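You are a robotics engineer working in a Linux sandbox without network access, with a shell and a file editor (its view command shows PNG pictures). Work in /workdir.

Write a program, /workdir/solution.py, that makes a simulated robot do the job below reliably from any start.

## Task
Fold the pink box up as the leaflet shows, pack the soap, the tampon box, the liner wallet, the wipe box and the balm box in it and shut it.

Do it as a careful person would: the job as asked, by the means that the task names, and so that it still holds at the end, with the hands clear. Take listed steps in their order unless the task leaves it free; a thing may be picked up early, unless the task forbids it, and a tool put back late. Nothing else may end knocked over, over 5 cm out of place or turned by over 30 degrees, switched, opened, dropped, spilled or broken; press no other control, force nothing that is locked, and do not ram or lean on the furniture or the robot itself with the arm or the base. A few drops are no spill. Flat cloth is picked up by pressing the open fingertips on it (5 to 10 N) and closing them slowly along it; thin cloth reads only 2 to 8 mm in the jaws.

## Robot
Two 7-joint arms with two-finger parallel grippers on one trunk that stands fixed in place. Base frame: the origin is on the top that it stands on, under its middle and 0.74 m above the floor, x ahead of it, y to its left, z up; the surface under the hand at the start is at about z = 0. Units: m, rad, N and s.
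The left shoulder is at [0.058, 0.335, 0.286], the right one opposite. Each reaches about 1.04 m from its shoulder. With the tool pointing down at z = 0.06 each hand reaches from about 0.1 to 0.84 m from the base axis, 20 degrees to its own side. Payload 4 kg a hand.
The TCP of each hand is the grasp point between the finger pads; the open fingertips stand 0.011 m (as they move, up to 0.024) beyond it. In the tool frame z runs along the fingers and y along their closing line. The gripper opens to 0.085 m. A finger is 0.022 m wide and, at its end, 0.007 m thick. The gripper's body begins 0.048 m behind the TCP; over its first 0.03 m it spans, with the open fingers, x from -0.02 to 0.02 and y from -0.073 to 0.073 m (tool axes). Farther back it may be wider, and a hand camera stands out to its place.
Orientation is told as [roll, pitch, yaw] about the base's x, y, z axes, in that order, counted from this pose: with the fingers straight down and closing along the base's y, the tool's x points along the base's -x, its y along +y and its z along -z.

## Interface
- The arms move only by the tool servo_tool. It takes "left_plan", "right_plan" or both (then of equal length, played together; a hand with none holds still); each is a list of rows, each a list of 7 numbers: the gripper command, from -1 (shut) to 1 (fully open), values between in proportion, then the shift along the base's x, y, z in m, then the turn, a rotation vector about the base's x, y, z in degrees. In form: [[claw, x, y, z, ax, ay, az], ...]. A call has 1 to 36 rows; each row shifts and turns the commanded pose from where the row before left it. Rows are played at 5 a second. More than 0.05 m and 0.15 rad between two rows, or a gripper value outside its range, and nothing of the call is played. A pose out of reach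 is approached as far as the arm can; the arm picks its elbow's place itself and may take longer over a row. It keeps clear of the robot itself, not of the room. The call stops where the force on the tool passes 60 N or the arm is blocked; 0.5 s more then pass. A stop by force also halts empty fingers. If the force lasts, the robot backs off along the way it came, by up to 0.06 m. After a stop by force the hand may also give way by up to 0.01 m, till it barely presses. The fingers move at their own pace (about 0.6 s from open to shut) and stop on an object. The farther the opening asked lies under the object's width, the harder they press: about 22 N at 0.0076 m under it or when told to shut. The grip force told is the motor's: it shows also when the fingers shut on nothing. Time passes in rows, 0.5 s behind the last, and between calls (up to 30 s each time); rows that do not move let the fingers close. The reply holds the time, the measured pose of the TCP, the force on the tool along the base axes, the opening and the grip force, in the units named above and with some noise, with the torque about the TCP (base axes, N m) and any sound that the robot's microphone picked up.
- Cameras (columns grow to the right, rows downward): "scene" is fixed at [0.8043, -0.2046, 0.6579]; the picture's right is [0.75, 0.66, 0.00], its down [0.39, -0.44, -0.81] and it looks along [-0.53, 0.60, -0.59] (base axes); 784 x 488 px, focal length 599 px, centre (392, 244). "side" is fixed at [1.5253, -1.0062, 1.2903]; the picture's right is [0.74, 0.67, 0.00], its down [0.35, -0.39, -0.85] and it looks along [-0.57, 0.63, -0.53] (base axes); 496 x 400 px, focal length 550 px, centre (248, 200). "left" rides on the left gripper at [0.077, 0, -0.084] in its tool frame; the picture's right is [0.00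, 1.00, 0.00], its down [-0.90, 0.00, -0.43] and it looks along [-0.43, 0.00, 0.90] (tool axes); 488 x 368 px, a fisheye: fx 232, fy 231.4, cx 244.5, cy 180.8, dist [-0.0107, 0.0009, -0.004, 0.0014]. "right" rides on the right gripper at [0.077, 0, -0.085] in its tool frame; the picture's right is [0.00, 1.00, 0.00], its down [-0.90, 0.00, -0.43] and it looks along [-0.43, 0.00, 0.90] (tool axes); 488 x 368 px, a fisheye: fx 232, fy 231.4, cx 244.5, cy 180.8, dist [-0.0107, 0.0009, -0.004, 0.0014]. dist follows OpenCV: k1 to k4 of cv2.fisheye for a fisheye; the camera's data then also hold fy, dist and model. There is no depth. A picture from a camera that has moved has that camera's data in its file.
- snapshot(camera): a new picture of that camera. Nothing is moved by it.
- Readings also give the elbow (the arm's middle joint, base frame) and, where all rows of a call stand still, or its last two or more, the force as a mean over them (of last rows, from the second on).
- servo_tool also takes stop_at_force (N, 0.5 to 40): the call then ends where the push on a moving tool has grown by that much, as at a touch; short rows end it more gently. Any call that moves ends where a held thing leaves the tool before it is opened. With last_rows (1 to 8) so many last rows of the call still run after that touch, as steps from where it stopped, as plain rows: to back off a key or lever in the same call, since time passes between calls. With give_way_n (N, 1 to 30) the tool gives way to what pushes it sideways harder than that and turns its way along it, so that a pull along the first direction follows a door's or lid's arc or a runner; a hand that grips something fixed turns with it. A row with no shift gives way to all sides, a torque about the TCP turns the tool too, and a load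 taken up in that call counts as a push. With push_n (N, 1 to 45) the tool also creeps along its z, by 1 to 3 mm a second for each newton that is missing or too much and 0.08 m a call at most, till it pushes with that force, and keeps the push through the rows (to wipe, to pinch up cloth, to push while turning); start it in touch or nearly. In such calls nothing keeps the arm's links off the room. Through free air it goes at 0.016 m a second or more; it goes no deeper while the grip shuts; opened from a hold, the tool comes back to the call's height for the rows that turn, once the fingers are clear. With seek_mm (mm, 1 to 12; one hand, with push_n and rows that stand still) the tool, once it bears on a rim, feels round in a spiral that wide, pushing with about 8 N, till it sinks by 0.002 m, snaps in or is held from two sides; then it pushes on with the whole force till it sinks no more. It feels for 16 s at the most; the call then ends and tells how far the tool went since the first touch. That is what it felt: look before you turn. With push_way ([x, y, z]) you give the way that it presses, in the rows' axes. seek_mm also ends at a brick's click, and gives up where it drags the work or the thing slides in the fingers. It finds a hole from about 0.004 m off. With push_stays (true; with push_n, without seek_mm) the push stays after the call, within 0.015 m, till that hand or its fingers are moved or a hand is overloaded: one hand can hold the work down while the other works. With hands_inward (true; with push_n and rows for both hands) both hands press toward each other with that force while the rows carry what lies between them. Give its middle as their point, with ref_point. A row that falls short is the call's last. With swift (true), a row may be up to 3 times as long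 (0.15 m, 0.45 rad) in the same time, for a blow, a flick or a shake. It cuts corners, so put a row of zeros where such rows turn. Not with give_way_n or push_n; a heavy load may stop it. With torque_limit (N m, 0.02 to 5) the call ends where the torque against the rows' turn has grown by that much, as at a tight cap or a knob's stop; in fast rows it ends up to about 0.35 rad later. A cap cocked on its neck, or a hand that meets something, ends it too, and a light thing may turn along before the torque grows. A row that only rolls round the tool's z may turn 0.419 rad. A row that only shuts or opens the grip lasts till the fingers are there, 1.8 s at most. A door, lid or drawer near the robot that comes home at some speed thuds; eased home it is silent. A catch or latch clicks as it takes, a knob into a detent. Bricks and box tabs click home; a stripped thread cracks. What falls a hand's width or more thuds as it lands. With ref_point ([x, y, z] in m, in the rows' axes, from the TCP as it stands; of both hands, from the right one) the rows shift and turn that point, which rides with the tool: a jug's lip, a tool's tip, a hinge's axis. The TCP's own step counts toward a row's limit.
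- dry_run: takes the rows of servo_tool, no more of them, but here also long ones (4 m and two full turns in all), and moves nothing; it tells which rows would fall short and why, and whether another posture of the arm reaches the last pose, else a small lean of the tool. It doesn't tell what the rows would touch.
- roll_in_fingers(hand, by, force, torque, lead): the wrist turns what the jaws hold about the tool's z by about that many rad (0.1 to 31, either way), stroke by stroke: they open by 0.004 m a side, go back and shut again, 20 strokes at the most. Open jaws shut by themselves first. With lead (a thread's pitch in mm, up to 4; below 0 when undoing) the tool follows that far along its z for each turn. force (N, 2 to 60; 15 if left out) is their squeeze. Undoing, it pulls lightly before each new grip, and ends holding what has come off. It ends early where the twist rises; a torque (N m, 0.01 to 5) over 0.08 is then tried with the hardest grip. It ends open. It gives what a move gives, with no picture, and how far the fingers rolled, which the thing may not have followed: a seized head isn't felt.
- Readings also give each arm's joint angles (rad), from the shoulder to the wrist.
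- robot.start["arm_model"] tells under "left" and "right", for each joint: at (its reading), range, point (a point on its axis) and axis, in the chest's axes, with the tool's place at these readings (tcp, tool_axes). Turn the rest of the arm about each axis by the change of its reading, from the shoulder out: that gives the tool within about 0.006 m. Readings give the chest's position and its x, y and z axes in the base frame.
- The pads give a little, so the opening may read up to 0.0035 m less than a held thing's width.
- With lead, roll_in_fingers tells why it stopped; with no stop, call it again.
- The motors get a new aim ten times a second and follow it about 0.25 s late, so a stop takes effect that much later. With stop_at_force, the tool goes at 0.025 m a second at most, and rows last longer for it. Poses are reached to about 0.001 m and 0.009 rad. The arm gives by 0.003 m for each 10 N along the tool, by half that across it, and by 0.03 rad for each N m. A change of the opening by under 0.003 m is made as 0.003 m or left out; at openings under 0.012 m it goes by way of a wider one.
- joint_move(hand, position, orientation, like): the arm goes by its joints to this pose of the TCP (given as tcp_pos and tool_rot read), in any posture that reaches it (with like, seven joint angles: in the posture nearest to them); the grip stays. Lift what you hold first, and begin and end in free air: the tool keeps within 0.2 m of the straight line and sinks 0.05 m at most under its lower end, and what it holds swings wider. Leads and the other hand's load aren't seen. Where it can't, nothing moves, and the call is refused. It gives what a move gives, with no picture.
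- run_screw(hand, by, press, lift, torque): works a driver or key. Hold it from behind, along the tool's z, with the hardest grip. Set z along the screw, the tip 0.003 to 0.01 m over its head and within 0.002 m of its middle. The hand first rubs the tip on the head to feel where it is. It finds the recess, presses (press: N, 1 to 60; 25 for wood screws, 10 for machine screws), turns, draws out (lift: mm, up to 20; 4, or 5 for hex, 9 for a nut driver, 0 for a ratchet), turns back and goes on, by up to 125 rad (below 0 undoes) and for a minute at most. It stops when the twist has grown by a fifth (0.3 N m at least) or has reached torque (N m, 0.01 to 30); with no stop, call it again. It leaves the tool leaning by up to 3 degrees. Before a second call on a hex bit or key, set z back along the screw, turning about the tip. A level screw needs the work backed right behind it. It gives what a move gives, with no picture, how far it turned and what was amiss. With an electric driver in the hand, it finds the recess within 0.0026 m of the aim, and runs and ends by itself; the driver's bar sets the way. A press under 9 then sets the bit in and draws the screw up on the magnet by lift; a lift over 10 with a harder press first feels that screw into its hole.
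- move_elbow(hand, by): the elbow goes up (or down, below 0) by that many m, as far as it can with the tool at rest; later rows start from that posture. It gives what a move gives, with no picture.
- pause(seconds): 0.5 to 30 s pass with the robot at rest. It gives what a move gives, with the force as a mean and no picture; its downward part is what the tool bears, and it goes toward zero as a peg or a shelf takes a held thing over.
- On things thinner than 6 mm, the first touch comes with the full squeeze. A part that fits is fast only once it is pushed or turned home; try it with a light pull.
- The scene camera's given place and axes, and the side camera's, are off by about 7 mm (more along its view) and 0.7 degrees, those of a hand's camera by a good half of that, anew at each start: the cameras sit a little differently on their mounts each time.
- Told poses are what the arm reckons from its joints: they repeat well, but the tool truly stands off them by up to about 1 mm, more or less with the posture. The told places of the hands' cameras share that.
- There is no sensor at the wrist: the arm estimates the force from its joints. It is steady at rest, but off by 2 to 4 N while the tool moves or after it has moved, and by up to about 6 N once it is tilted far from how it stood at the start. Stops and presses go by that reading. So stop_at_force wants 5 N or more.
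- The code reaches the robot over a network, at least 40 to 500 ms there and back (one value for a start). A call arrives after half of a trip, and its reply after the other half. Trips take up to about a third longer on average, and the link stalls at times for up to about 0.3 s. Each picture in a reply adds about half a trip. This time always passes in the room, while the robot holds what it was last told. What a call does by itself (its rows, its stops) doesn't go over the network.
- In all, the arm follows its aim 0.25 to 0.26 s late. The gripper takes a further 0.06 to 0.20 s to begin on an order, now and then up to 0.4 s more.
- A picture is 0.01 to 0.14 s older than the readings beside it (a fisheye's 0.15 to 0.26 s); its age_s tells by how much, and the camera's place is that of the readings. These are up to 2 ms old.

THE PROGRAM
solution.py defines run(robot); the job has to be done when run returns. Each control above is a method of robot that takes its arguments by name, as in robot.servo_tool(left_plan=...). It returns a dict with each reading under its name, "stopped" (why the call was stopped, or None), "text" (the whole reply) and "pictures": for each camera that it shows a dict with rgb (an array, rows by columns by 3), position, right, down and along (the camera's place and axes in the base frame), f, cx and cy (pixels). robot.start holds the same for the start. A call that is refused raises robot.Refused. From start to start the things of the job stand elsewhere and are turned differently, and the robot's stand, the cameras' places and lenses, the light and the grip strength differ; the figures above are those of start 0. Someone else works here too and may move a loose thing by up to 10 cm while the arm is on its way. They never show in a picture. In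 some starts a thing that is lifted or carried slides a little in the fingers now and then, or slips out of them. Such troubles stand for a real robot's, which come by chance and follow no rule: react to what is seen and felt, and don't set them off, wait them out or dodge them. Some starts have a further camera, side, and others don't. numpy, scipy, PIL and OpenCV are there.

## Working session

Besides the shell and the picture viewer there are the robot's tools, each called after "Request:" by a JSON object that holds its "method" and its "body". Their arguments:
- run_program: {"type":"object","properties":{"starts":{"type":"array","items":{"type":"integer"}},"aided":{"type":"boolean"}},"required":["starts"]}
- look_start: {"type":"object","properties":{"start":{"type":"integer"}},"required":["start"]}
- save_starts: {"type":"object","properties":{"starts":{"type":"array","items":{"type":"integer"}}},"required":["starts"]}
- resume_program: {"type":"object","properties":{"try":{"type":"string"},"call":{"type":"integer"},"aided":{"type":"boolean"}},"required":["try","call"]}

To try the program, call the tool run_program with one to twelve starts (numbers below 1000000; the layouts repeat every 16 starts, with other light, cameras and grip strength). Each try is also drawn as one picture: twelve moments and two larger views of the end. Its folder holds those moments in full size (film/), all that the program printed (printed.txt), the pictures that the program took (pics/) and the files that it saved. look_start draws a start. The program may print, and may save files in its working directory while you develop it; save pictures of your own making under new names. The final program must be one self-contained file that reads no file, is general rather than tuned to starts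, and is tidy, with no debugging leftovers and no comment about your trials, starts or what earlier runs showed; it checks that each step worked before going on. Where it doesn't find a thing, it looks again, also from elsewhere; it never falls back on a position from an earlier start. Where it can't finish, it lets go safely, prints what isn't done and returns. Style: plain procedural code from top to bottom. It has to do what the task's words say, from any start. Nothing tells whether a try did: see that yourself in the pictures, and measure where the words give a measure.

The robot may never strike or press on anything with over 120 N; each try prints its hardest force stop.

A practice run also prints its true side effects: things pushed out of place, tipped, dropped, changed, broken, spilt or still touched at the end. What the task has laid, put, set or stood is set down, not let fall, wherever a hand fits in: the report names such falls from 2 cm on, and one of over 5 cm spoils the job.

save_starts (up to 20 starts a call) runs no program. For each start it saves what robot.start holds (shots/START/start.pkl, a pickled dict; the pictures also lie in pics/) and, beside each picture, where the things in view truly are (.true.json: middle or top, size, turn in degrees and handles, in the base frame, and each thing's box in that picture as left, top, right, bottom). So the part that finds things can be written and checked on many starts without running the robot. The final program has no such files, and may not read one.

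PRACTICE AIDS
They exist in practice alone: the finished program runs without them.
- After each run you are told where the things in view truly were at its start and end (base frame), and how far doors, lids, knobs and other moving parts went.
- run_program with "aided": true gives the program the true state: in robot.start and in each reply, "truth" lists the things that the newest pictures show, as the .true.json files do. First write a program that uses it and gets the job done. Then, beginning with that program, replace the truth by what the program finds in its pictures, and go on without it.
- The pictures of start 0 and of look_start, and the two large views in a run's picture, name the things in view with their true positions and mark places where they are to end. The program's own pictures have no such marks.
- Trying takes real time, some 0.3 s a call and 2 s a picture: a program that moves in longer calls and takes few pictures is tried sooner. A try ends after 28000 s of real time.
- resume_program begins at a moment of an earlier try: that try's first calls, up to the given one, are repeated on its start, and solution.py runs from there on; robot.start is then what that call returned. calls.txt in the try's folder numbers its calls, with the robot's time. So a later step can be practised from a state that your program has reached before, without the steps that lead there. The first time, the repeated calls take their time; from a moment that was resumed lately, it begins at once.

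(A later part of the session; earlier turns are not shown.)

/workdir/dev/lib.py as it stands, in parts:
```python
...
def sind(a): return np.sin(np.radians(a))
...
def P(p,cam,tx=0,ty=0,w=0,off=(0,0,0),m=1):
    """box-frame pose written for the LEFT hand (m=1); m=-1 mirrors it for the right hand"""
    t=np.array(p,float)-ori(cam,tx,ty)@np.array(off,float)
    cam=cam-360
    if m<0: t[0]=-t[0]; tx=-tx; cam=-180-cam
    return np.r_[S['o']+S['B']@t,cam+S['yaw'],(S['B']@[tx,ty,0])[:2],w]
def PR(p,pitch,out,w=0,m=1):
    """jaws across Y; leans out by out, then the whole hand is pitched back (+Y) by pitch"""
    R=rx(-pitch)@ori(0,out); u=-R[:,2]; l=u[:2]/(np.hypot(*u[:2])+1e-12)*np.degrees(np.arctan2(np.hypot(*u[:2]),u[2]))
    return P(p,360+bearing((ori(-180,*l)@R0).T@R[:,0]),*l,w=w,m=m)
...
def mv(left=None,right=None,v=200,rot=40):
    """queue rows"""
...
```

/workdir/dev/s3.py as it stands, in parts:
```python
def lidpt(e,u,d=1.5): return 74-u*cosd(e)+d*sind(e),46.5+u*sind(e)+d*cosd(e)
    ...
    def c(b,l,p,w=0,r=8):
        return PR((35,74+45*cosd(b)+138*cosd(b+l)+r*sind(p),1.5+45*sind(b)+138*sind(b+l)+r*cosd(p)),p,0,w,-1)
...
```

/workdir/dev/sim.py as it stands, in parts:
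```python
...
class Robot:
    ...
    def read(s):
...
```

```bash
cd /workdir; ls; ls dev runs; cat dev/lib.py
```

```text
dev
pics
runs
shots
solution.py
start0
state.txt
dev:
cam.py
crop.py
e0.py
e1.py
e2.py
e3.py
e4.py
e5.py
lg.sh
lib.py
mk.sh
mont.py
rs.py
s1.py
s2.py
s3.py
sim.py

runs:
002_start12
003_start14
004_start4
005_start4
006_start4
007_start4
008_start4
009_start11
009_start2
009_start9
010_start4
011_start4
012_start4
013_start4
014_start4
015_start9
016_start4
017_start4
018_start4
019_start4
020_start4
021_start4
022_start4
023_start4
024_start4
import numpy as np, json, cv2, builtins, re
from scipy.spatial.transform import Rotation as Rot
def print(*a):
    with open('log.txt','a') as f: builtins.print(*a,file=f)
R0=np.diag([-1.,1,-1])
HANDS=('left','right')
SH={'left':np.array([60.,330]),'right':np.array([60.,-330])}
S={'cmd':{},'T':{},'B':np.eye(3),'o':np.zeros(3),'yaw':0}
def rz(a): return Rot.from_euler('z',a,degrees=True).as_matrix()
def ry(a): return Rot.from_euler('y',a,degrees=True).as_matrix()
def rx(a): return Rot.from_euler('x',a,degrees=True).as_matrix()
def sind(a): return np.sin(np.radians(a))
def cosd(a): return np.cos(np.radians(a))
def wrap(a): return (a+180)%360-180
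def bearing(v): return np.degrees(np.arctan2(v[1],v[0]))
def tipz(w): return np.sqrt(57.5**2-(w/2-5.6)**2)-33.1
def ori(cam,tx=0,ty=0): return Rot.from_rotvec(np.radians([-ty,tx,0.])).as_matrix()@rz(cam+180)@R0
def tcp(q):
    R=ori(*q[3:6]); return q[:3]-R[:,2]*tipz(q[6]),R
def meas(h):
    r=S['r']; return np.array(r[h+'_tcp_pos'])*1000, Rot.from_euler('xyz',r[h+'_tool_rot']).as_matrix()@R0
def measq(h,w,near):
    p,R=meas(h); u=-R[:,2]; a=np.degrees(np.arctan2(np.hypot(*u[:2]),u[2])); l=u[:2]/(np.hypot(*u[:2])+1e-12)*a
    x=(ori(-180,*l)@R0).T@R[:,0]
    return np.r_[p+R[:,2]*tipz(w),near+wrap(bearing(x)-near),l,w]
def take(r):
    if 'left_tcp_pos' in r: S['r']=r
    S['seen']=[]
    for t in r.get('truth') or []: S['T'][t['name']]=t; S['seen'].append(t['name'])
    for l in r['text'].split('\n'):
        if 'sound' in l or 'heard' in l or 'short' in l: print('  !!',l[:200])
    for k in r:
        if k not in S.setdefault('keys',set(r)) and 'left' not in k and 'right' not in k and 'chest' not in k and k not in('time_s','taken','heard'): print('  key',k,str(r[k])[:100])
    if r.get('stopped'): print('  STOPPED',r['stopped'][:70])
    S['n']=S.get('n',-1)+1
    return r
def sync(h): S['cmd'][h]=measq(h,S['cmd'][h][6],natural(h))
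def natural(h):
    p,R=meas(h); j=S['r'][h+'_joint angles'][6]
    return bearing(p[:2]-SH[h])+np.degrees(j)*(1 if h=='right' else -1)
def init(robot):
    S['robot']=robot; take(robot.start)
    if 'r' not in S: take(robot.pause(seconds=0.5))
    S['Q']=[]; S['aim']={h:meas(h) for h in HANDS}
    if getattr(type(robot),'local',False): S['aim']={h:(robot.cmd[h][0]*1000,robot.cmd[h][1]) for h in HANDS}
    for h in HANDS: S['cmd'][h]=measq(h,min(85,S['r'][h+'_grip_width']*1000),natural(h))
    for h,(q,p,R) in globals().get('RESUME',{}).items(): S['cmd'][h]=np.array(q); S['aim'][h]=np.array(p),np.array(R)
def truebox():
    b=S['T']['pink box']; c=np.array(b['centre'])*1000; yaw=b['yaw']
    ex=np.array([cosd(yaw),sind(yaw)]); ey=np.array([-ex[1],ex[0]]); num=0; den=1e4
    for n in S['seen']:
        t=S['T'][n]
        for k in ('centre','pivot'):
            if n[9:] in ['front wall','wall top','inner wall','back wall','lid','lid flap']:
                d=np.array(t[k][:2])*1000-c[:2]; num+=-(d@ex)*(d@ey); den+=(d@ey)**2
            if n[9:] in ['left side','right side']:
                d=np.array(t[k][:2])*1000-c[:2]; num+=(d@ex)*(d@ey); den+=(d@ex)**2
    return c[:2],yaw+np.degrees(num/den)
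def setbox(c=None,yaw=None):
    if c is None: c,yaw=truebox()
    S['o']=np.array([c[0],c[1],0.]); S['B']=rz(yaw); S['yaw']=yaw
def P(p,cam,tx=0,ty=0,w=0,off=(0,0,0),m=1):
    """box-frame pose written for the LEFT hand (m=1); m=-1 mirrors it for the right hand"""
    t=np.array(p,float)-ori(cam,tx,ty)@np.array(off,float)
    cam=cam-360
    if m<0: t[0]=-t[0]; tx=-tx; cam=-180-cam
    return np.r_[S['o']+S['B']@t,cam+S['yaw'],(S['B']@[tx,ty,0])[:2],w]
def PR(p,pitch,out,w=0,m=1):
    """jaws across Y; leans out by out, then the whole hand is pitched back (+Y) by pitch"""
    R=rx(-pitch)@ori(0,out); u=-R[:,2]; l=u[:2]/(np.hypot(*u[:2])+1e-12)*np.degrees(np.arctan2(np.hypot(*u[:2]),u[2]))
    return P(p,360+bearing((ori(-180,*l)@R0).T@R[:,0]),*l,w=w,m=m)
def sh(h,d,w=None):
    q=S['cmd'][h].copy(); q[:3]+=S['B']@np.array(d,float)
    if w is not None: q[6]=w
    return q
def at(h,**k):
    q=S['cmd'][h].copy()
    for n,v in k.items(): q['x y z cam tx ty w'.split().index(n)]=v
    return q
def mv(left=None,right=None,v=200,rot=40):
    """queue rows"""
    paths={h:np.atleast_2d(np.array(S['cmd'][h] if p is None else p,float)) for h,p in (('left',left),('right',right))}
    for i in range(max(len(p) for p in paths.values())):
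        a=np.array([S['cmd'][h] for h in HANDS]); b=np.array([p[min(i,len(p)-1)] for p in paths.values()]); d=b-a
        turn=abs(d[:,3])+np.linalg.norm(d[:,4:6],axis=1)
        k=max(1,(np.linalg.norm(d[:,:3],axis=1)/(v/5)).max(),((np.linalg.norm(d[:,:3],axis=1)+turn*.45+abs(d[:,6])*.3)/49).max(),(turn/(rot/5)).max(),(abs(d[:,6])/2/min(v/5,15)).max())
        k=int(np.ceil(k-1e-6))
        S['Q']+=[a+d*j/k for j in range(1,k+1)]
        for h,q in zip(HANDS,b): S['cmd'][h]=q
def play(**kw):
    Q=S['Q']; S['Q']=[]; r=S['r']
    while Q:
        plans={}
        for i,h in enumerate(HANDS):
            rows=[]
            for q in Q[:36]:
                (pa,Ra),(pb,Rb)=S['aim'][h],tcp(q[i]); S['aim'][h]=pb,Rb
                rows.append([float(np.clip(q[i][6]/42.5-1,-1,1))]+((pb-pa)/1000).tolist()+np.degrees(Rot.from_matrix(Rb@Ra.T).as_rotvec()).tolist())
            plans[h+'_plan']=rows
        r=take(S['robot'].servo_tool(**plans,**kw))
        for h in HANDS:
            if r['stopped'] or h+' hand out of reach' in r['text']: S['aim'][h]=meas(h)
        if 'hand out of reach' in r['text']: rep('reach'); raise Quit
        if r['stopped']:
            k=int(re.search(r'row (\d+)',r['stopped']).group(1))
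            if 'left the tool' not in r['stopped']:
                for i,h in enumerate(HANDS): S['cmd'][h]=Q[k-1][i]; sync(h)
                rep('stop'); break
            end=dict(S['cmd']); k=max(0,k-2)
            for i,h in enumerate(HANDS): S['cmd'][h]=Q[k][i]; sync(h)
            mv(*Q[k]); Q=S['Q']+Q[k+1:]; S['Q']=[]; S['cmd']=end
        else: Q=Q[36:]
    keep()
    return r
def keep():
    with open('state.txt','a') as f: f.write(json.dumps([S['r']['time_s'],{h:[S['cmd'][h].tolist(),S['aim'][h][0].tolist(),S['aim'][h][1].tolist()] for h in HANDS}])+'\n')
def go(left=None,right=None,v=200,rot=40,**kw):
    mv(left,right,v,rot); return play(**kw)
def N(m,a,b=None,**kw): return mv(a,b,**kw) if m>0 else mv(b,a,**kw)
def M(m,a,b=None,**kw):
    """a for the working hand (left if m>0), b for the other"""
    return go(a,b,**kw) if m>0 else go(b,a,**kw)
def hand(m): return 'left' if m>0 else 'right'
def snap(c='scene'): play(); return take(S['robot'].snapshot(camera=c))['pictures'][c]
def wait(t): return take(S['robot'].pause(seconds=t))
AB={'left side':'LS','right side':'RS','left front ear':'LFE','right front ear':'RFE','left back ear':'LBE','right back ear':'RBE','front wall':'FW','wall top':'WT','inner wall':'IW','back wall':'BW','lid':'LID','left lid wing':'LW','right lid wing':'RW','lid flap':'FL'}
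def ang(a):
    for n,b in AB.items():
        if b==a: return S['T']['pink box '+n]['now']
def rep(tag='',hs=HANDS,only=None):
    if S['Q']: play()
    if S.get('quiet'): return
    s=f"[{S['n']}|{S['r']['time_s']:.0f}s] {tag}"
    for h in hs:
        p,R=meas(h); w=S['r'][h+'_grip_width']*1000
        tip=S['B'].T@(p+R[:,2]*tipz(w)-S['o']); e=S['B'].T@(p-tcp(S['cmd'][h])[0]); f=S['B'].T@np.array(S['r'][h+'_ft_force'])
        s+=' %s(%.0f %.0f %.1f)e(%.1f %.1f %.1f)f(%.0f %.0f %.0f)w%.0f'%(h[0].upper(),*tip,*e,*f,w)
    if 'pink box' in S['seen']:
        b=S['T']['pink box']; d=S['B'].T@(np.array(b['centre'])*1000-S['o']); dy=wrap(truebox()[1]-S['yaw'])
        if max(abs(d[0]),abs(d[1]),abs(d[2]-1.5),abs(dy)*2,b['tilt']*2)>1.1: s+=' box(%.0f %.0f %.0f y%.1f t%.0f)'%(*d,dy,b['tilt'])
    last=S.setdefault('last',{})
    for n,a in AB.items():
        if 'pink box '+n in S['seen']:
            v=S['T']['pink box '+n]['now']
            if abs(v-last.get(a,0))>=1 or only=='all': s+=' %s=%.0f'%(a,v); last[a]=v
    print(s.replace('-0 ','0 ').replace('-0)','0)'))
def full(tag=''):
    seen=[]
    for c in ('side','left','right','scene'):
        snap(c); seen+=S['seen']
    k=S['seen']; S['seen']=list(set(seen)); rep(tag,(),'all'); S['seen']=k
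OPT={}
UP=np.array([0,0,1.,0,0,0,0])
def shot(tag='',**k):
    if getattr(type(S['robot']),'local',False) and not S.get('quiet'): S['robot'].shot(tag,**{**S.get('view',{}),**k})
def con():
    if getattr(type(S['robot']),'local',False) and not S.get('quiet'): print('     ',S['robot'].contacts())
def arc(a,r): return r*cosd(a)+1.5*sind(a),max(0.3,1.5+r*sind(a)-1.5*cosd(a))

class Quit(Exception): pass
def need(c,t=''):
    if not c: full('FAIL '+t); raise Quit
def run(robot):
    init(robot)
    try: main(); play()
    except Quit: pass
```

```bash
cd /workdir; cat dev/s1.py; echo ------; cat dev/s2.py; echo ------; cat dev/s3.py; echo ------; cat dev/e3.py; echo -----; cat dev/mk.sh dev/rs.py dev/lg.sh
```

```text
def pry(m,g,L,top=49,ov=12):
    """g(d,z): finger face d from the hinge; lifts a flat panel of length L by its edge"""
    N(m,[g(L+5,-1),g(L-ov,-1)],[S['cmd'][hand(-m)],S['cmd'][hand(-m)]+g(ov/4,0)-g(0,0)],v=50)
    for q in [g((L-ov+a/25)*cosd(a),(L-ov+a/25)*sind(a)) for a in np.array([.09,.18,.28,.4,.55,.7,.85,1])*(top+12)]:
        N(m,q,v=60)
        if 'v' in OPT: rep('p')
def side(m,hold=0):
    g=lambda d,z:P((111.5+d,0,z),360,w=0,off=(-11,0,0),m=m); f=lambda a,r:g(*arc(a,r)); L=45.3
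    hq=P((25,0,0),360,12,m=-m); H=[hand(m)]; n='RS' if m>0 else 'LS'
    N(m,[g(L+5,70),g(L+5,8)],[hq+70*UP,hq+8*UP],v=240); N(m,None,hq-7*UP,v=40)
    pry(m,g,L); rep('pried',H); need(ang(n)>30)
    N(m,[g(L+4,36),g(L+4,2)],v=150); rep('off',H)
    N(m,[g(L-7,2)]+[g((L-5)*cosd(a),L*sind(a)-11) for a in range(25,86,10)]+[f(a,32) for a in (100,115,130,140,150)],v=70); rep('fold',H); con()
    if hold: wait(hold)
    N(m,[f(120,36),f(90,38),f(62,44),f(62,44)+40*UP],[hq-7*UP]*3+[hq+70*UP],v=150); rep('rel',())
def ears(m):
    hq=P((50,0,0),360,15,m=-m); H=[hand(m)]
    for e in (1,-1):
        g=lambda x,y,z:P((x,e*y,z),360,m=m)
        f=lambda a,r:g(111.5-r*sind(a),70.8+r*cosd(a),7)
        N(m,[f(-45,47)+53*UP,f(-45,47)],[hq+70*UP,hq+8*UP] if e>0 else None,v=200)
        if e>0: N(m,None,hq-6*UP,v=40)
        N(m,[f(a,r) for a,r in ((-25,38),(0,37),(25,38),(50,38),(75,38))],v=100); rep('60',H); con()
        N(m,[f(100,38),f(125,38),g(90,36,7),g(94,36,7),g(94,36,7)],v=100); rep('170',H); con(); need(ang('LR'[m>0]+'FB'[e>0]+'E')>150)
        N(m,[g(88,34,20),g(88,30,60)],v=200)
    N(m,[g(140,0,60),g(140,0,33),g(121,0,33),g(121,0,33),g(140,0,40),g(140,0,70)],[hq-6*UP]*5+[hq+70*UP]); rep('ears',())
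def front(m):
    H=[hand(m)]; hq=P((65,35,0),360,15,m=-m); L=95.5; D=float(OPT.get('dy',0))
    g=lambda y,z,cam=270,o=11,l=0:P((50,y-74+D-o*cosd(l),z+o*sind(l)),cam,0,l,m=m)
    N(m,[g(-L-8,80,270,11),g(-L-8,-12,270,11)],[hq+70*UP,hq+8*UP],v=240); N(m,None,hq-8*UP,v=40)
    N(m,g(8-L,-12,270,11),v=50)
    def tip(a,c,r):
        k=a+min(.8*c,95)
        return -45*cosd(a)-7*cosd(k)-r*cosd(a+c)-1.5*sind(a+c),1.5+45*sind(a)+7*sind(k)+r*sind(a+c)-1.5*cosd(a+c)
    def e(a,c,ov,cam=270,o=11):
        y,z=tip(a,c,43.5); return g(y+ov,z-12,cam,o)
    N(m,[e(2,3,8),e(4,6,8),e(9,12,7),e(16,18,6),e(26,20,5)],v=70); rep('30',H); need(ang('FW')>10)
    N(m,[e(38,20,4),e(50,20,3),e(62,20,3)],v=100); rep('60',H); con(); shot('60')
    N(m,[g(*tip(a,c,r)) for a,c,r in ((76,22,31),(89,28,32))],v=100); rep('90',H); con(); shot('90'); need(ang('FW')>60)
    N(m,[g(*tip(89,c,32),l=l) for c,l in ((45,5),(60,10),(75,15))],v=60); rep('75',H); con(); shot('-25')
    for a,c,r,o,l in ((85,90,32,11,20),(85,104,32,11,26),(85,118,32,11,32),(87,130,34,11,32),(90,150,21,-11,30),(90,160,28,-11,25),(90,172,32,-11,20),(90,185,34,-11,15),(90,198,35,-11,15),(90,210,37,-11,15)):
        N(m,g(*tip(a,c,r),o=o,l=l),v=40); rep(str(c),H); con(); shot(str(c)); need(np.linalg.norm(S['r'][H[0]+'_ft_force'])<40)
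    N(m,[g(25,16,o=-11,l=15)]); rep('off',H)
    N(m,g(25,70,o=-11,l=15),hq+70*UP)
def crease(t):
    f=lambda a,r,m:P((111.5+arc(a,r)[0],0,arc(a,r)[1]),360,off=(-11,0,0),m=m)
    mv(*[[f(40,55,m)+45*UP,f(40,50,m)] for m in (1,-1)],v=240)
    mv(*[[f(a,33,m) for a in (60,80,100,115,130,140,150)] for m in (1,-1)],v=70); rep('crease')
    wait(t); rep('held')
    mv(*[[f(120,36,m),f(90,38,m),f(62,44,m),f(62,44,m)+40*UP] for m in (1,-1)],v=100); rep('rel',())
------
def seat():
    q=lambda m,z:P((60,-71,z),360,12,m=m)
    mv(*[[q(m,70),q(m,52)] for m in (1,-1)]); mv(*[[q(m,40)] for m in (1,-1)],v=40); rep('seat')
    mv(*[[q(m,70)] for m in (1,-1)])
def turn(p,c,a):
    """(y,z) point p turned about c; a>0 lifts the back"""
    y,z=p[0]-c[0],p[1]-c[1]; return c[0]+y*cosd(a)-z*sind(a),c[1]+y*sind(a)+z*cosd(a)
TOE,HINGE=(-75.5,0),(74,1.5)
def wall(a,w=0,dz=0): return PR((30,*turn((-70.5,12+dz),TOE if a>0 else HINGE,a)),-a,10,w)
def back():
    def top(t,b,r=189,w=0):
        y,z=turn(HINGE,TOE,t); return PR((35,y+r*cosd(t+b),z+r*sind(t+b)),max(90-t-b,-12),0,w,-1)
    mv([wall(0,30,58),wall(0,30)],[at('right',z=150),P((200,40,250),360,w=80,m=-1)],v=240); mv([wall(0)]*4); rep('grip',['left'])
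    mv([wall(a)-2*UP for a in range(-8,-49,-8)]); rep('bent',['left']); shot('bent')
    mv([wall(a) for a in range(-40,1,8)]); rep('level',['left'])
    mv([wall(a) for a in np.arange(7.5,46,7.5)]); rep('45',['left']); b=ang('BW')+.75*ang('LID')+2; mv(None,[top(45,b,250,80)+[0,-120,0,0,0,0,0],top(45,b,250,80)]); rep('nose'); shot('nose'); snap('right')
    mv(None,[top(45,b,189,80)]+[top(45,b)]*3); rep('pinch'); shot('pinch')
    mv([wall(t) for t in np.linspace(45,0,10)[1:]],[top(t,c,191) for t,c in np.linspace((45,b),(0,93),10)[1:]]); rep('93'); mv(None,[top(0,100,191),top(0,108,191)]); rep('up'); shot('up'); need(ang('BW')>70)
    f=lambda a:P((35,74+184*cosd(a),7.5+184*sind(a)),360,m=-1)
    mv(None,[f(a) for a in range(90,-1,-10)]); mv(None,f(0)-9*UP,v=40); rep('flat'); shot('flat')
    for a in (10,20,30):
        mv(wall(-a)); rep('ease',['left']); print(np.round(S['B'].T@S['r'].get('left_moment',[0,0,0]),2))
    mv([wall(-30,50)]*3+[wall(-30,50,60)]); rep('free'); shot('free')
def wing(m,hold):
    H=[hand(m)]; L=36.4; n='RW' if m>0 else 'LW'
    g=lambda d,z:P((107.1+d,215,z+1.2),360,0,-12,off=(-11,0,0),m=m); f=lambda a,r:g(*arc(a,r))
    z=max(75,S['cmd'][H[0]][2]); N(m,[at(H[0],z=z),g(L+5,z),g(L+5,8)],v=240)
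    pry(m,g,L); rep('pried',H); shot('pried'); need(ang(n)>30)
    N(m,[g(L+4,30),g(L+4,2)],v=150)
    N(m,[g(L-7,2)]+[g((L-5)*cosd(a),L*sind(a)-11) for a in range(25,86,10)]+[f(a,25) for a in (100,115,130,145,160)]+[g(-25,1)],v=70); rep('fold',H); shot('fold'); con()
    if hold: wait(hold)
    N(m,[f(130,28),f(95,30),g(8,32),g(8,75)],v=150); rep('rel',())
def lidhold(m,y=205):
    hq=P((55,y,0),360,6,m=m); o=hand(-m)
    N(m,[at(hand(m),z=75),hq+75*UP,hq+10*UP],v=240); N(m,hq-7*UP,v=40); con()
    N(m,None,[at(o,z=8),at(o,z=8,w=40),at(o,z=8,w=40),at(o,z=75,w=40)])
------
def lidpt(e,u,d=1.5): return 74-u*cosd(e)+d*sind(e),46.5+u*sind(e)+d*cosd(e)
def shut():
    O=lambda k,v:float(OPT.get(k,v)); U=O('u',55); E=O('e',14)
    k=lambda z,w:PR((62,-70.5,z),0,20,w)
    f=lambda a,w=0,dy=0,dz=0:P((35,74+184*cosd(a)+dy,7.5+184*sind(a)+dz),360,w=w,m=-1)
    mv([k(75,28),k(40,28)],[f(25,70,10,45),f(20,70,10)],v=240); mv(k(14,28),f(12,70,10),v=100)
    mv([k(14,0)]*4,[f(0,70,10),f(0,0),f(0,0),f(0,0)]); rep('pinch'); shot('pinch')
    def c(b,l,p,w=0,r=8):
        return PR((35,74+45*cosd(b)+138*cosd(b+l)+r*sind(p),1.5+45*sind(b)+138*sind(b+l)+r*cosd(p)),p,0,w,-1)
    mv(None,[c(a,0,-a/2.5) for a in range(10,91,10)]+[c(91,l,-36-l*.55) for l in (10,20)]); rep('70'); shot('70'); con()
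    b=lambda e,d=0,u=U:PR((15,*lidpt(e,u,1.5+d+7*sind(abs(e-20)))),20,10)
    mv([k(14,28),k(14,28),k(70,28),PR((165,-65,75),0,8)]); rep('alone',['right'])
    mv([PR((165,20,75),0,4),PR((160,115,80),0,0),PR((70,115,90),10,0),b(50,30),b(50,0)],[c(91,30,-52),c(91,40,-58)]); rep('B'); shot('B')
    mv(None,[c(91,40,-58,60)]*2+[c(91,40,-58,60,44)]); rep('let go'); shot('let go')
    g=lambda y,z:P((15,y-11+O('dy',0),z),270,m=-1)
    mv([b(e,-2) for e in (50,42,28,E)],[P((35,-100,170),335,0,-35,m=-1),P((25,-130,140),305,0,-15,m=-1),g(-122,90),g(-110,46)]); rep('down'); shot('down'); con()
    for e,y,z in ((E,-92,48),(E+2,-82,52),(E+4,-72,52),(E+5,-59,52)):
        mv(b(e,-2),g(y,z),v=50); rep('push'); shot('push')
    con()
    for e,d in ((14,-6),(8,-8),(0,-8)):
        mv(b(e,d),v=50); rep('in'); shot('in')
    con()
    mv(None,[g(-75,53),g(-75,85),g(-40,85)]); mv(b(0,0),g(-40,44),v=60); rep('home'); shot('home')
    mv(at('left',z=120),at('right',z=120)); rep('off'); wait(1); full('end'); shot('end'); con()
------
PL={'soap':(-8,-23,42,22,0),'tampon box':(-71,-16,56,26,90),'liner wallet':(45,31,50,18,0),'wipe box':(-30,35,44,20,0),'balm box':(63,-21,22,22,0)}
def main():
    full(); setbox()
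    k=lambda z,w,y=0:P((30,-70.5+y,z),360,w=w)
    mv([k(130,30),k(75,30),k(14,30)]+[k(14,0)]*3,[[380,-280,150,-90,0,0,70]]); mv(k(14,0,26),v=60); mv([k(14,30,26)]*2+[k(80,30,26),P((250,0,120),360,w=70)]); full(); setbox()
    for n,(x,y,w,hh,dy) in PL.items():
        t=S['T'][n]; c=np.array(t['centre'])*1000; m=1 if c[1]>0 else -1; h=hand(m); cam=90*m+(t['yaw']+dy-90*m+90)%180-90
        l=15 if n[0]=='t' else 0; z=hh-14
        q=lambda z,w:[c[0],c[1],z,cam,l*abs(cosd(cam)),0,w]
        print(n,t['yaw'],t['size'],cam)
        N(m,[q(90,w+24),q(z,w+24)]+[q(z,w-9)]*3+[q(90,w-9)],v=240); rep('got',[h])
        p=lambda z,w:P((x,y,z),360,w=w,m=m)
        N(m,[p(90,w-9),p(45,w-9)],v=240); N(m,p(z+2.5,w-9),v=100); N(m,[p(z+3,w+5)]*3+[p(90,w+5)]); rep('put',[h])
        if n[0] in 'lb': N(m,P((250,0,120),360,w=70,m=m))
    full()
    for n in PL: t=S['T'][n]; print(n,np.round(S['B'].T@(np.array(t['centre'])*1000-S['o'])),t['yaw'])
    setbox(); mv(None,P((35,240,150),360,w=70,m=-1)); shut()
-----
#!/bin/bash
cat /workdir/dev/lib.py "$@" > /workdir/solution.py
#!/usr/bin/env python3
# rs.py try call : append the commanded state at that call to solution.py
import sys,json,glob
d=glob.glob('/workdir/runs/'+sys.argv[1]+'*')[0]; n=int(sys.argv[2])
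t=float(open(d+'/calls.txt').read().split('\n')[n-1].split()[1])
st=[json.loads(l) for l in open(d+'/state.txt')]
st=[s for s in st if s[0]<=t+.051][-1]
open('/workdir/solution.py','a').write('\nRESUME=%r\n'%st[1]); print(d,n,t,st[0])
#!/bin/bash
# last n runs' logs
for d in $(ls -d /workdir/runs/*/ | sort -V | tail -${1:-1}); do echo "== $d"; cat $d/log.txt; done
```

```bash
cd /workdir; python3 - <<'E'
s=open('dev/s3.py').read()
s=s.replace("[c(91,l,-36-l*.55) for l in (10,20)]","[c(91,10,-41)]")
s=s.replace("b=lambda e,d=0,u=U:PR((15,*lidpt(e,u,1.5+d+7*sind(abs(e-20)))),20,10)","b=lambda e,d=0,u=U:PR((15,*lidpt(e,u,1.5+d+7*sind(abs(e-max(20,e-35))))),max(20,e-35),10)")
s=s.replace("PR((70,115,90),10,0),b(50,30),b(50,0)],[c(91,30,-52),c(91,40,-58)])","PR((70,120,90),20,0),b(65,30),b(65,0)],[c(91,25,-44)])")
s=s.replace("mv(None,[c(91,40,-58,60)]*2+[c(91,40,-58,60,44)])","mv(None,[c(91,25,-44,60)]*2+[c(91,25,-44,60,44)])")
s=s.replace("for e in (50,42,28,E)],[P((35,-100,170),335,0,-35,m=-1),P((25,-130,140),305,0,-15,m=-1),g(-122,90),g(-110,46)]","for e in (65,55,42,28,E)],[P((35,-70,210),350,0,-32,m=-1),P((35,-110,185),330,0,-22,m=-1),P((25,-130,140),305,0,-10,m=-1),g(-122,90),g(-110,46)]")
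open('dev/s3.py','w').write(s)
s=open('dev/e3.py').read()
s=s.replace("P((x,y,z),360,w=w,m=m)","P((x*m,y,z),360,w=w,m=m)")
open('dev/e3.py','w').write(s)
E
cat /tmp/t4.py; python3 dev/sim.py dev/s3.py /tmp/t4.py load=lid packed=1 rev=1
```

```text
def main():
    snap(); setbox(); S['view']=dict(az=75,el=15,at=(.36,0,.11),span=.45)
    mv(at('left',x=400,y=110),at('right',x=150,y=-40)); shut()
[2|5s] pinch L(62 -71 15.8)e(0.3 -0.2 2.0)f(0 0 5)w9 R(-35 258 9.3)e(-0.3 0.3 1.9)f(-1 1 4)w3 LS=90 RS=90 LFE=90 RFE=90 LBE=89 RBE=89 FW=89 WT=91 IW=91 BW=3 LID=-4 LW=96 RW=94 FL=90
[3|7s] 70 L(62 -71 15.0)e(0.3 -1.0 1.2)f(1 -2 3)w9 R(-36 44 188.1)e(-0.6 2.5 0.1)f(-1 5 0)w3 BW=82 LID=20 FL=30
      {'front wall/leftaf': 27.0, 'leftbf/inner wall': 27.9, 'rightaf/lid flap': 25.7, 'rightbf/lid flap': 23.7}
[4|9s] alone R(-35 43 188.7)e(-0.1 1.2 0.7)f(0 2 2)w3 box(0 -17 1 y0.2 t0) FW=87 WT=80 IW=80 BW=78 LW=95 FL=35
[5|12s] B L(15 57 99.0)e(0.5 1.0 0.3)f(1 2 1)w0 R(-35 8 178.3)e(0.0 0.8 1.9)f(0 1 5)w3 box(0 -17 1 y0.2 t0) BW=77 LID=36 FL=23
[6|13s] let go L(15 57 99.2)e(0.3 1.0 0.6)f(1 2 1)w0 R(-35 -17 201.6)e(0.0 0.9 -0.4)f(0 2 -1)w59 box(0 -19 1 y0.2 t0) LID=28 FL=46
[7|18s] down L(15 21 64.6)e(0.1 0.8 4.6)f(0 1 11)w0 R(-15 -123 46.4)e(-0.4 -1.9 0.4)f(-1 -3 1)w0 box(0 -20 1 y0.1 t0) BW=90 LID=66 LW=94 FL=51
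      {'lid/leftaf': 10.1, 'link/lid flap': 2.7}
[8|19s] push L(15 25 67.4)e(0.1 4.7 7.4)f(0 8 18)w0 R(-15 -108 47.1)e(-0.3 -5.5 -0.9)f(-1 -10 -2)w0 box(0 -20 1 y0.0 t0) BW=86 FL=73
[9|19s] push L(15 27 69.5)e(0.1 5.8 7.9)f(0 11 19)w0 R(-15 -99 51.0)e(-0.4 -6.3 -1.0)f(-1 -11 -2)w0 box(0 -20 1 y-0.1 t0) LID=62 FL=85
[10|20s] push L(15 28 70.8)e(0.1 6.3 7.6)f(0 11 18)w0 R(-15 -89 51.0)e(-0.4 -6.0 -1.0)f(-1 -11 -2)w0 box(0 -20 1 y-0.1 t0) LID=60 FL=101
[11|21s] push L(15 28 71.5)e(0.1 6.4 7.5)f(0 11 18)w0 R(-15 -75 51.0)e(-0.3 -5.2 -1.0)f(-1 -9 -2)w0 box(0 -20 1 y-0.2 t0) LID=58 FL=122
      {'lid/leftaf': 5.5, 'lid/leftbf': 14.7, 'link/lid flap': 8.3}
[12|21s] in L(15 27 70.0)e(0.1 7.7 13.9)f(0 14 33)w0 R(-15 -76 50.0)e(-0.3 -5.7 -2.0)f(-1 -10 -5)w0 box(0 -20 1 y-0.2 t0) BW=88 FL=126
[13|22s] in L(15 27 68.7)e(0.0 8.8 19.5)f(0 16 47)w0 R(-15 -77 49.1)e(-0.3 -7.1 -2.9)f(-1 -13 -7)w0 box(0 -20 1 y-0.3 t0)
[14|23s] in L(15 28 67.2)e(0.0 9.7 24.8)f(0 18 60)w0 R(-15 -78 48.5)e(-0.3 -8.3 -3.5)f(-1 -15 -8)w0 box(0 -20 1 y-0.3 t0) BW=89
      {'lid/leftaf': 57.1, 'lid/leftbf': 1.7, 'link/lid flap': 16.1}
[15|24s] home L(17 29 57.3)e(2.3 10.0 7.0)f(4 18 17)w0 R(-21 -70 48.8)e(-6.2 -18.7 4.8)f(-11 -34 12)w0 box(0 1 1 y-7.4 t0) WT=81 BW=88 LID=82 FL=100
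[16|25s] off L(15 20 119.6)e(0.4 0.7 -0.4)f(1 1 -1)w0 R(-15 -51 119.5)e(-0.4 -0.5 -0.5)f(-1 -1 -1)w0 box(4 16 1 y-7.7 t0) BW=82 LID=55 FL=76
[21|25s] end box(4 16 1 y-7.7 t0) LS=90 RS=90 LFE=90 RFE=90 LBE=90 RBE=90 FW=87 WT=80 IW=80 BW=82 LID=55 LW=93 RW=93 FL=75
      {'lid/leftaf': 1.0, 'left lid wing/left back ear': 1.1, 'right lid wing/right back ear': 1.1}
real 7s
```

```bash
cd /workdir; python3 - <<'E'
s=open('dev/s3.py').read()
s=s.replace("[c(91,10,-41)]","[c(91,10,-41),c(91,20,-43),c(91,28,-44)]")
s=s.replace("b(65,30),b(65,0)],[c(91,25,-44)])","b(62,30),b(62,0)])").replace("c(91,25,-44","c(91,28,-44").replace("for e in (65,55","for e in (62,53")
open('dev/s3.py','w').write(s)
E
python3 dev/sim.py dev/s3.py /tmp/t4.py load=lid packed=1 rev=1
```

```text
[2|5s] pinch L(62 -71 15.8)e(0.3 -0.2 2.0)f(0 0 5)w9 R(-35 258 9.3)e(-0.3 0.3 1.9)f(-1 1 4)w3 LS=90 RS=90 LFE=90 RFE=90 LBE=89 RBE=89 FW=89 WT=91 IW=91 BW=3 LID=-4 LW=96 RW=94 FL=90
[3|8s] 70 L(62 -71 14.9)e(0.3 -0.8 1.1)f(1 -1 3)w9 R(-36 3 174.3)e(-0.5 2.1 1.3)f(-1 4 3)w3 BW=90 LID=27 FL=18
      {'front wall/leftaf': 26.8, 'leftbf/inner wall': 26.9, 'back wall/left back ear': 0.6, 'back wall/right back ear': 0.6, 'rightaf/lid flap': 29.2, 'rightbf/lid flap': 27.9}
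[4|10s] alone R(-36 2 175.1)e(-0.7 0.6 2.1)f(-1 1 5)w3 box(-1 -6 1 y1.8 t0) FW=87 WT=80 IW=80 BW=87 LID=29 LW=95 RW=92 FL=19
[5|12s] B L(16 54 98.0)e(0.5 1.0 0.3)f(1 2 1)w0 R(-35 2 174.9)e(-0.5 0.5 1.9)f(-1 1 5)w3 box(-1 -9 1 y1.6 t0)
[6|14s] let go L(15 54 98.3)e(0.3 1.0 0.6)f(1 2 2)w0 R(-35 -23 198.3)e(-0.2 0.9 -0.4)f(0 2 -1)w59 box(-1 -11 1 y2.3 t0) BW=86 LID=23 FL=44
[7|18s] down L(15 21 63.3)e(0.4 0.8 3.2)f(1 1 8)w0 R(-15 -122 46.4)e(-0.4 -0.5 0.4)f(-1 -1 1)w0 box(-1 -12 1 y2.3 t0) BW=90 LID=71 FL=45
      {'back wall/left back ear': 1.1, 'back wall/right back ear': 1.1, 'lid/leftbf': 7.0}
[8|19s] push L(15 24 65.0)e(0.3 2.9 5.0)f(1 5 12)w0 R(-15 -107 47.2)e(-0.4 -4.2 -0.8)f(-1 -8 -2)w0 box(-1 -12 1 y2.3 t0) BW=88 LW=94 FL=58
[9|20s] push L(15 25 67.8)e(0.2 4.3 6.1)f(0 8 15)w0 R(-15 -99 50.8)e(-0.5 -5.7 -1.2)f(-1 -10 -3)w0 box(-1 -12 1 y2.2 t0) BW=87 LID=69 FL=72
[10|20s] push L(15 26 69.5)e(0.2 4.6 6.3)f(0 8 15)w0 R(-16 -89 50.9)e(-0.6 -6.3 -1.1)f(-1 -11 -3)w0 box(-1 -12 1 y2.2 t0) LID=67 FL=87
[11|21s] push L(15 28 70.6)e(-0.1 5.7 6.6)f(0 10 16)w0 R(-16 -79 51.7)e(-0.7 -8.9 -0.3)f(-1 -16 -1)w0 box(-1 -10 1 y1.6 t0) FL=105
      {'lid/leftaf': 6.5, 'lid/leftbf': 12.3, 'link/lid flap': 14.6, 'left lid wing/left back ear': 3.5, 'right lid wing/right back ear': 3.5}
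[12|22s] in L(15 27 69.2)e(-0.1 7.7 13.1)f(0 14 31)w0 R(-16 -79 50.3)e(-0.7 -9.0 -1.7)f(-1 -16 -4)w0 box(-1 -10 1 y1.4 t0) FL=106
[13|22s] in L(15 27 67.6)e(-0.1 8.5 18.5)f(0 15 44)w0 R(-16 -79 49.2)e(-0.7 -9.4 -2.8)f(-1 -17 -7)w0 box(-1 -10 1 y1.3 t0) LID=69
[14|23s] in L(15 27 66.1)e(-0.1 8.6 23.7)f(0 15 57)w0 R(-16 -80 49.1)e(-0.7 -9.9 -2.9)f(-1 -18 -7)w0 box(-1 -10 1 y1.2 t0) LID=70
      {'wall top/rightaf': 2.0, 'wall top/rightbf': 1.5, 'back wall/left back ear': 0.2, 'back wall/right back ear': 0.2, 'lid/leftaf': 30.2, 'lid/leftbf': 27.3, 'link/lid flap': 19.6, 'left lid wing/left back ear': 4.4, 'right lid wing/right back ear': 4.4}
[15|25s] home L(15 19 50.7)e(0.1 0.4 0.3)f(0 1 1)w0 R(-15 -53 46.6)e(-0.3 -1.6 2.6)f(0 -3 6)w0 box(-1 -10 1 y1.1 t0) WT=87 IW=86 BW=89 LID=92 FL=94
[16|25s] off L(15 19 119.6)e(0.0 0.3 -0.4)f(0 0 -1)w0 R(-15 -51 119.5)e(-0.2 -0.4 -0.5)f(0 -1 -1)w0 box(-1 -10 1 y1.1 t0)
[21|26s] end box(-1 -10 1 y1.1 t0) LS=90 RS=90 LFE=90 RFE=90 LBE=90 RBE=90 FW=88 WT=87 IW=87 BW=89 LID=91 LW=93 RW=92 FL=94
      {'inner wall/lid flap': 4.9, 'left lid wing/left back ear': 2.6, 'right lid wing/right back ear': 2.6}
real 8s
```

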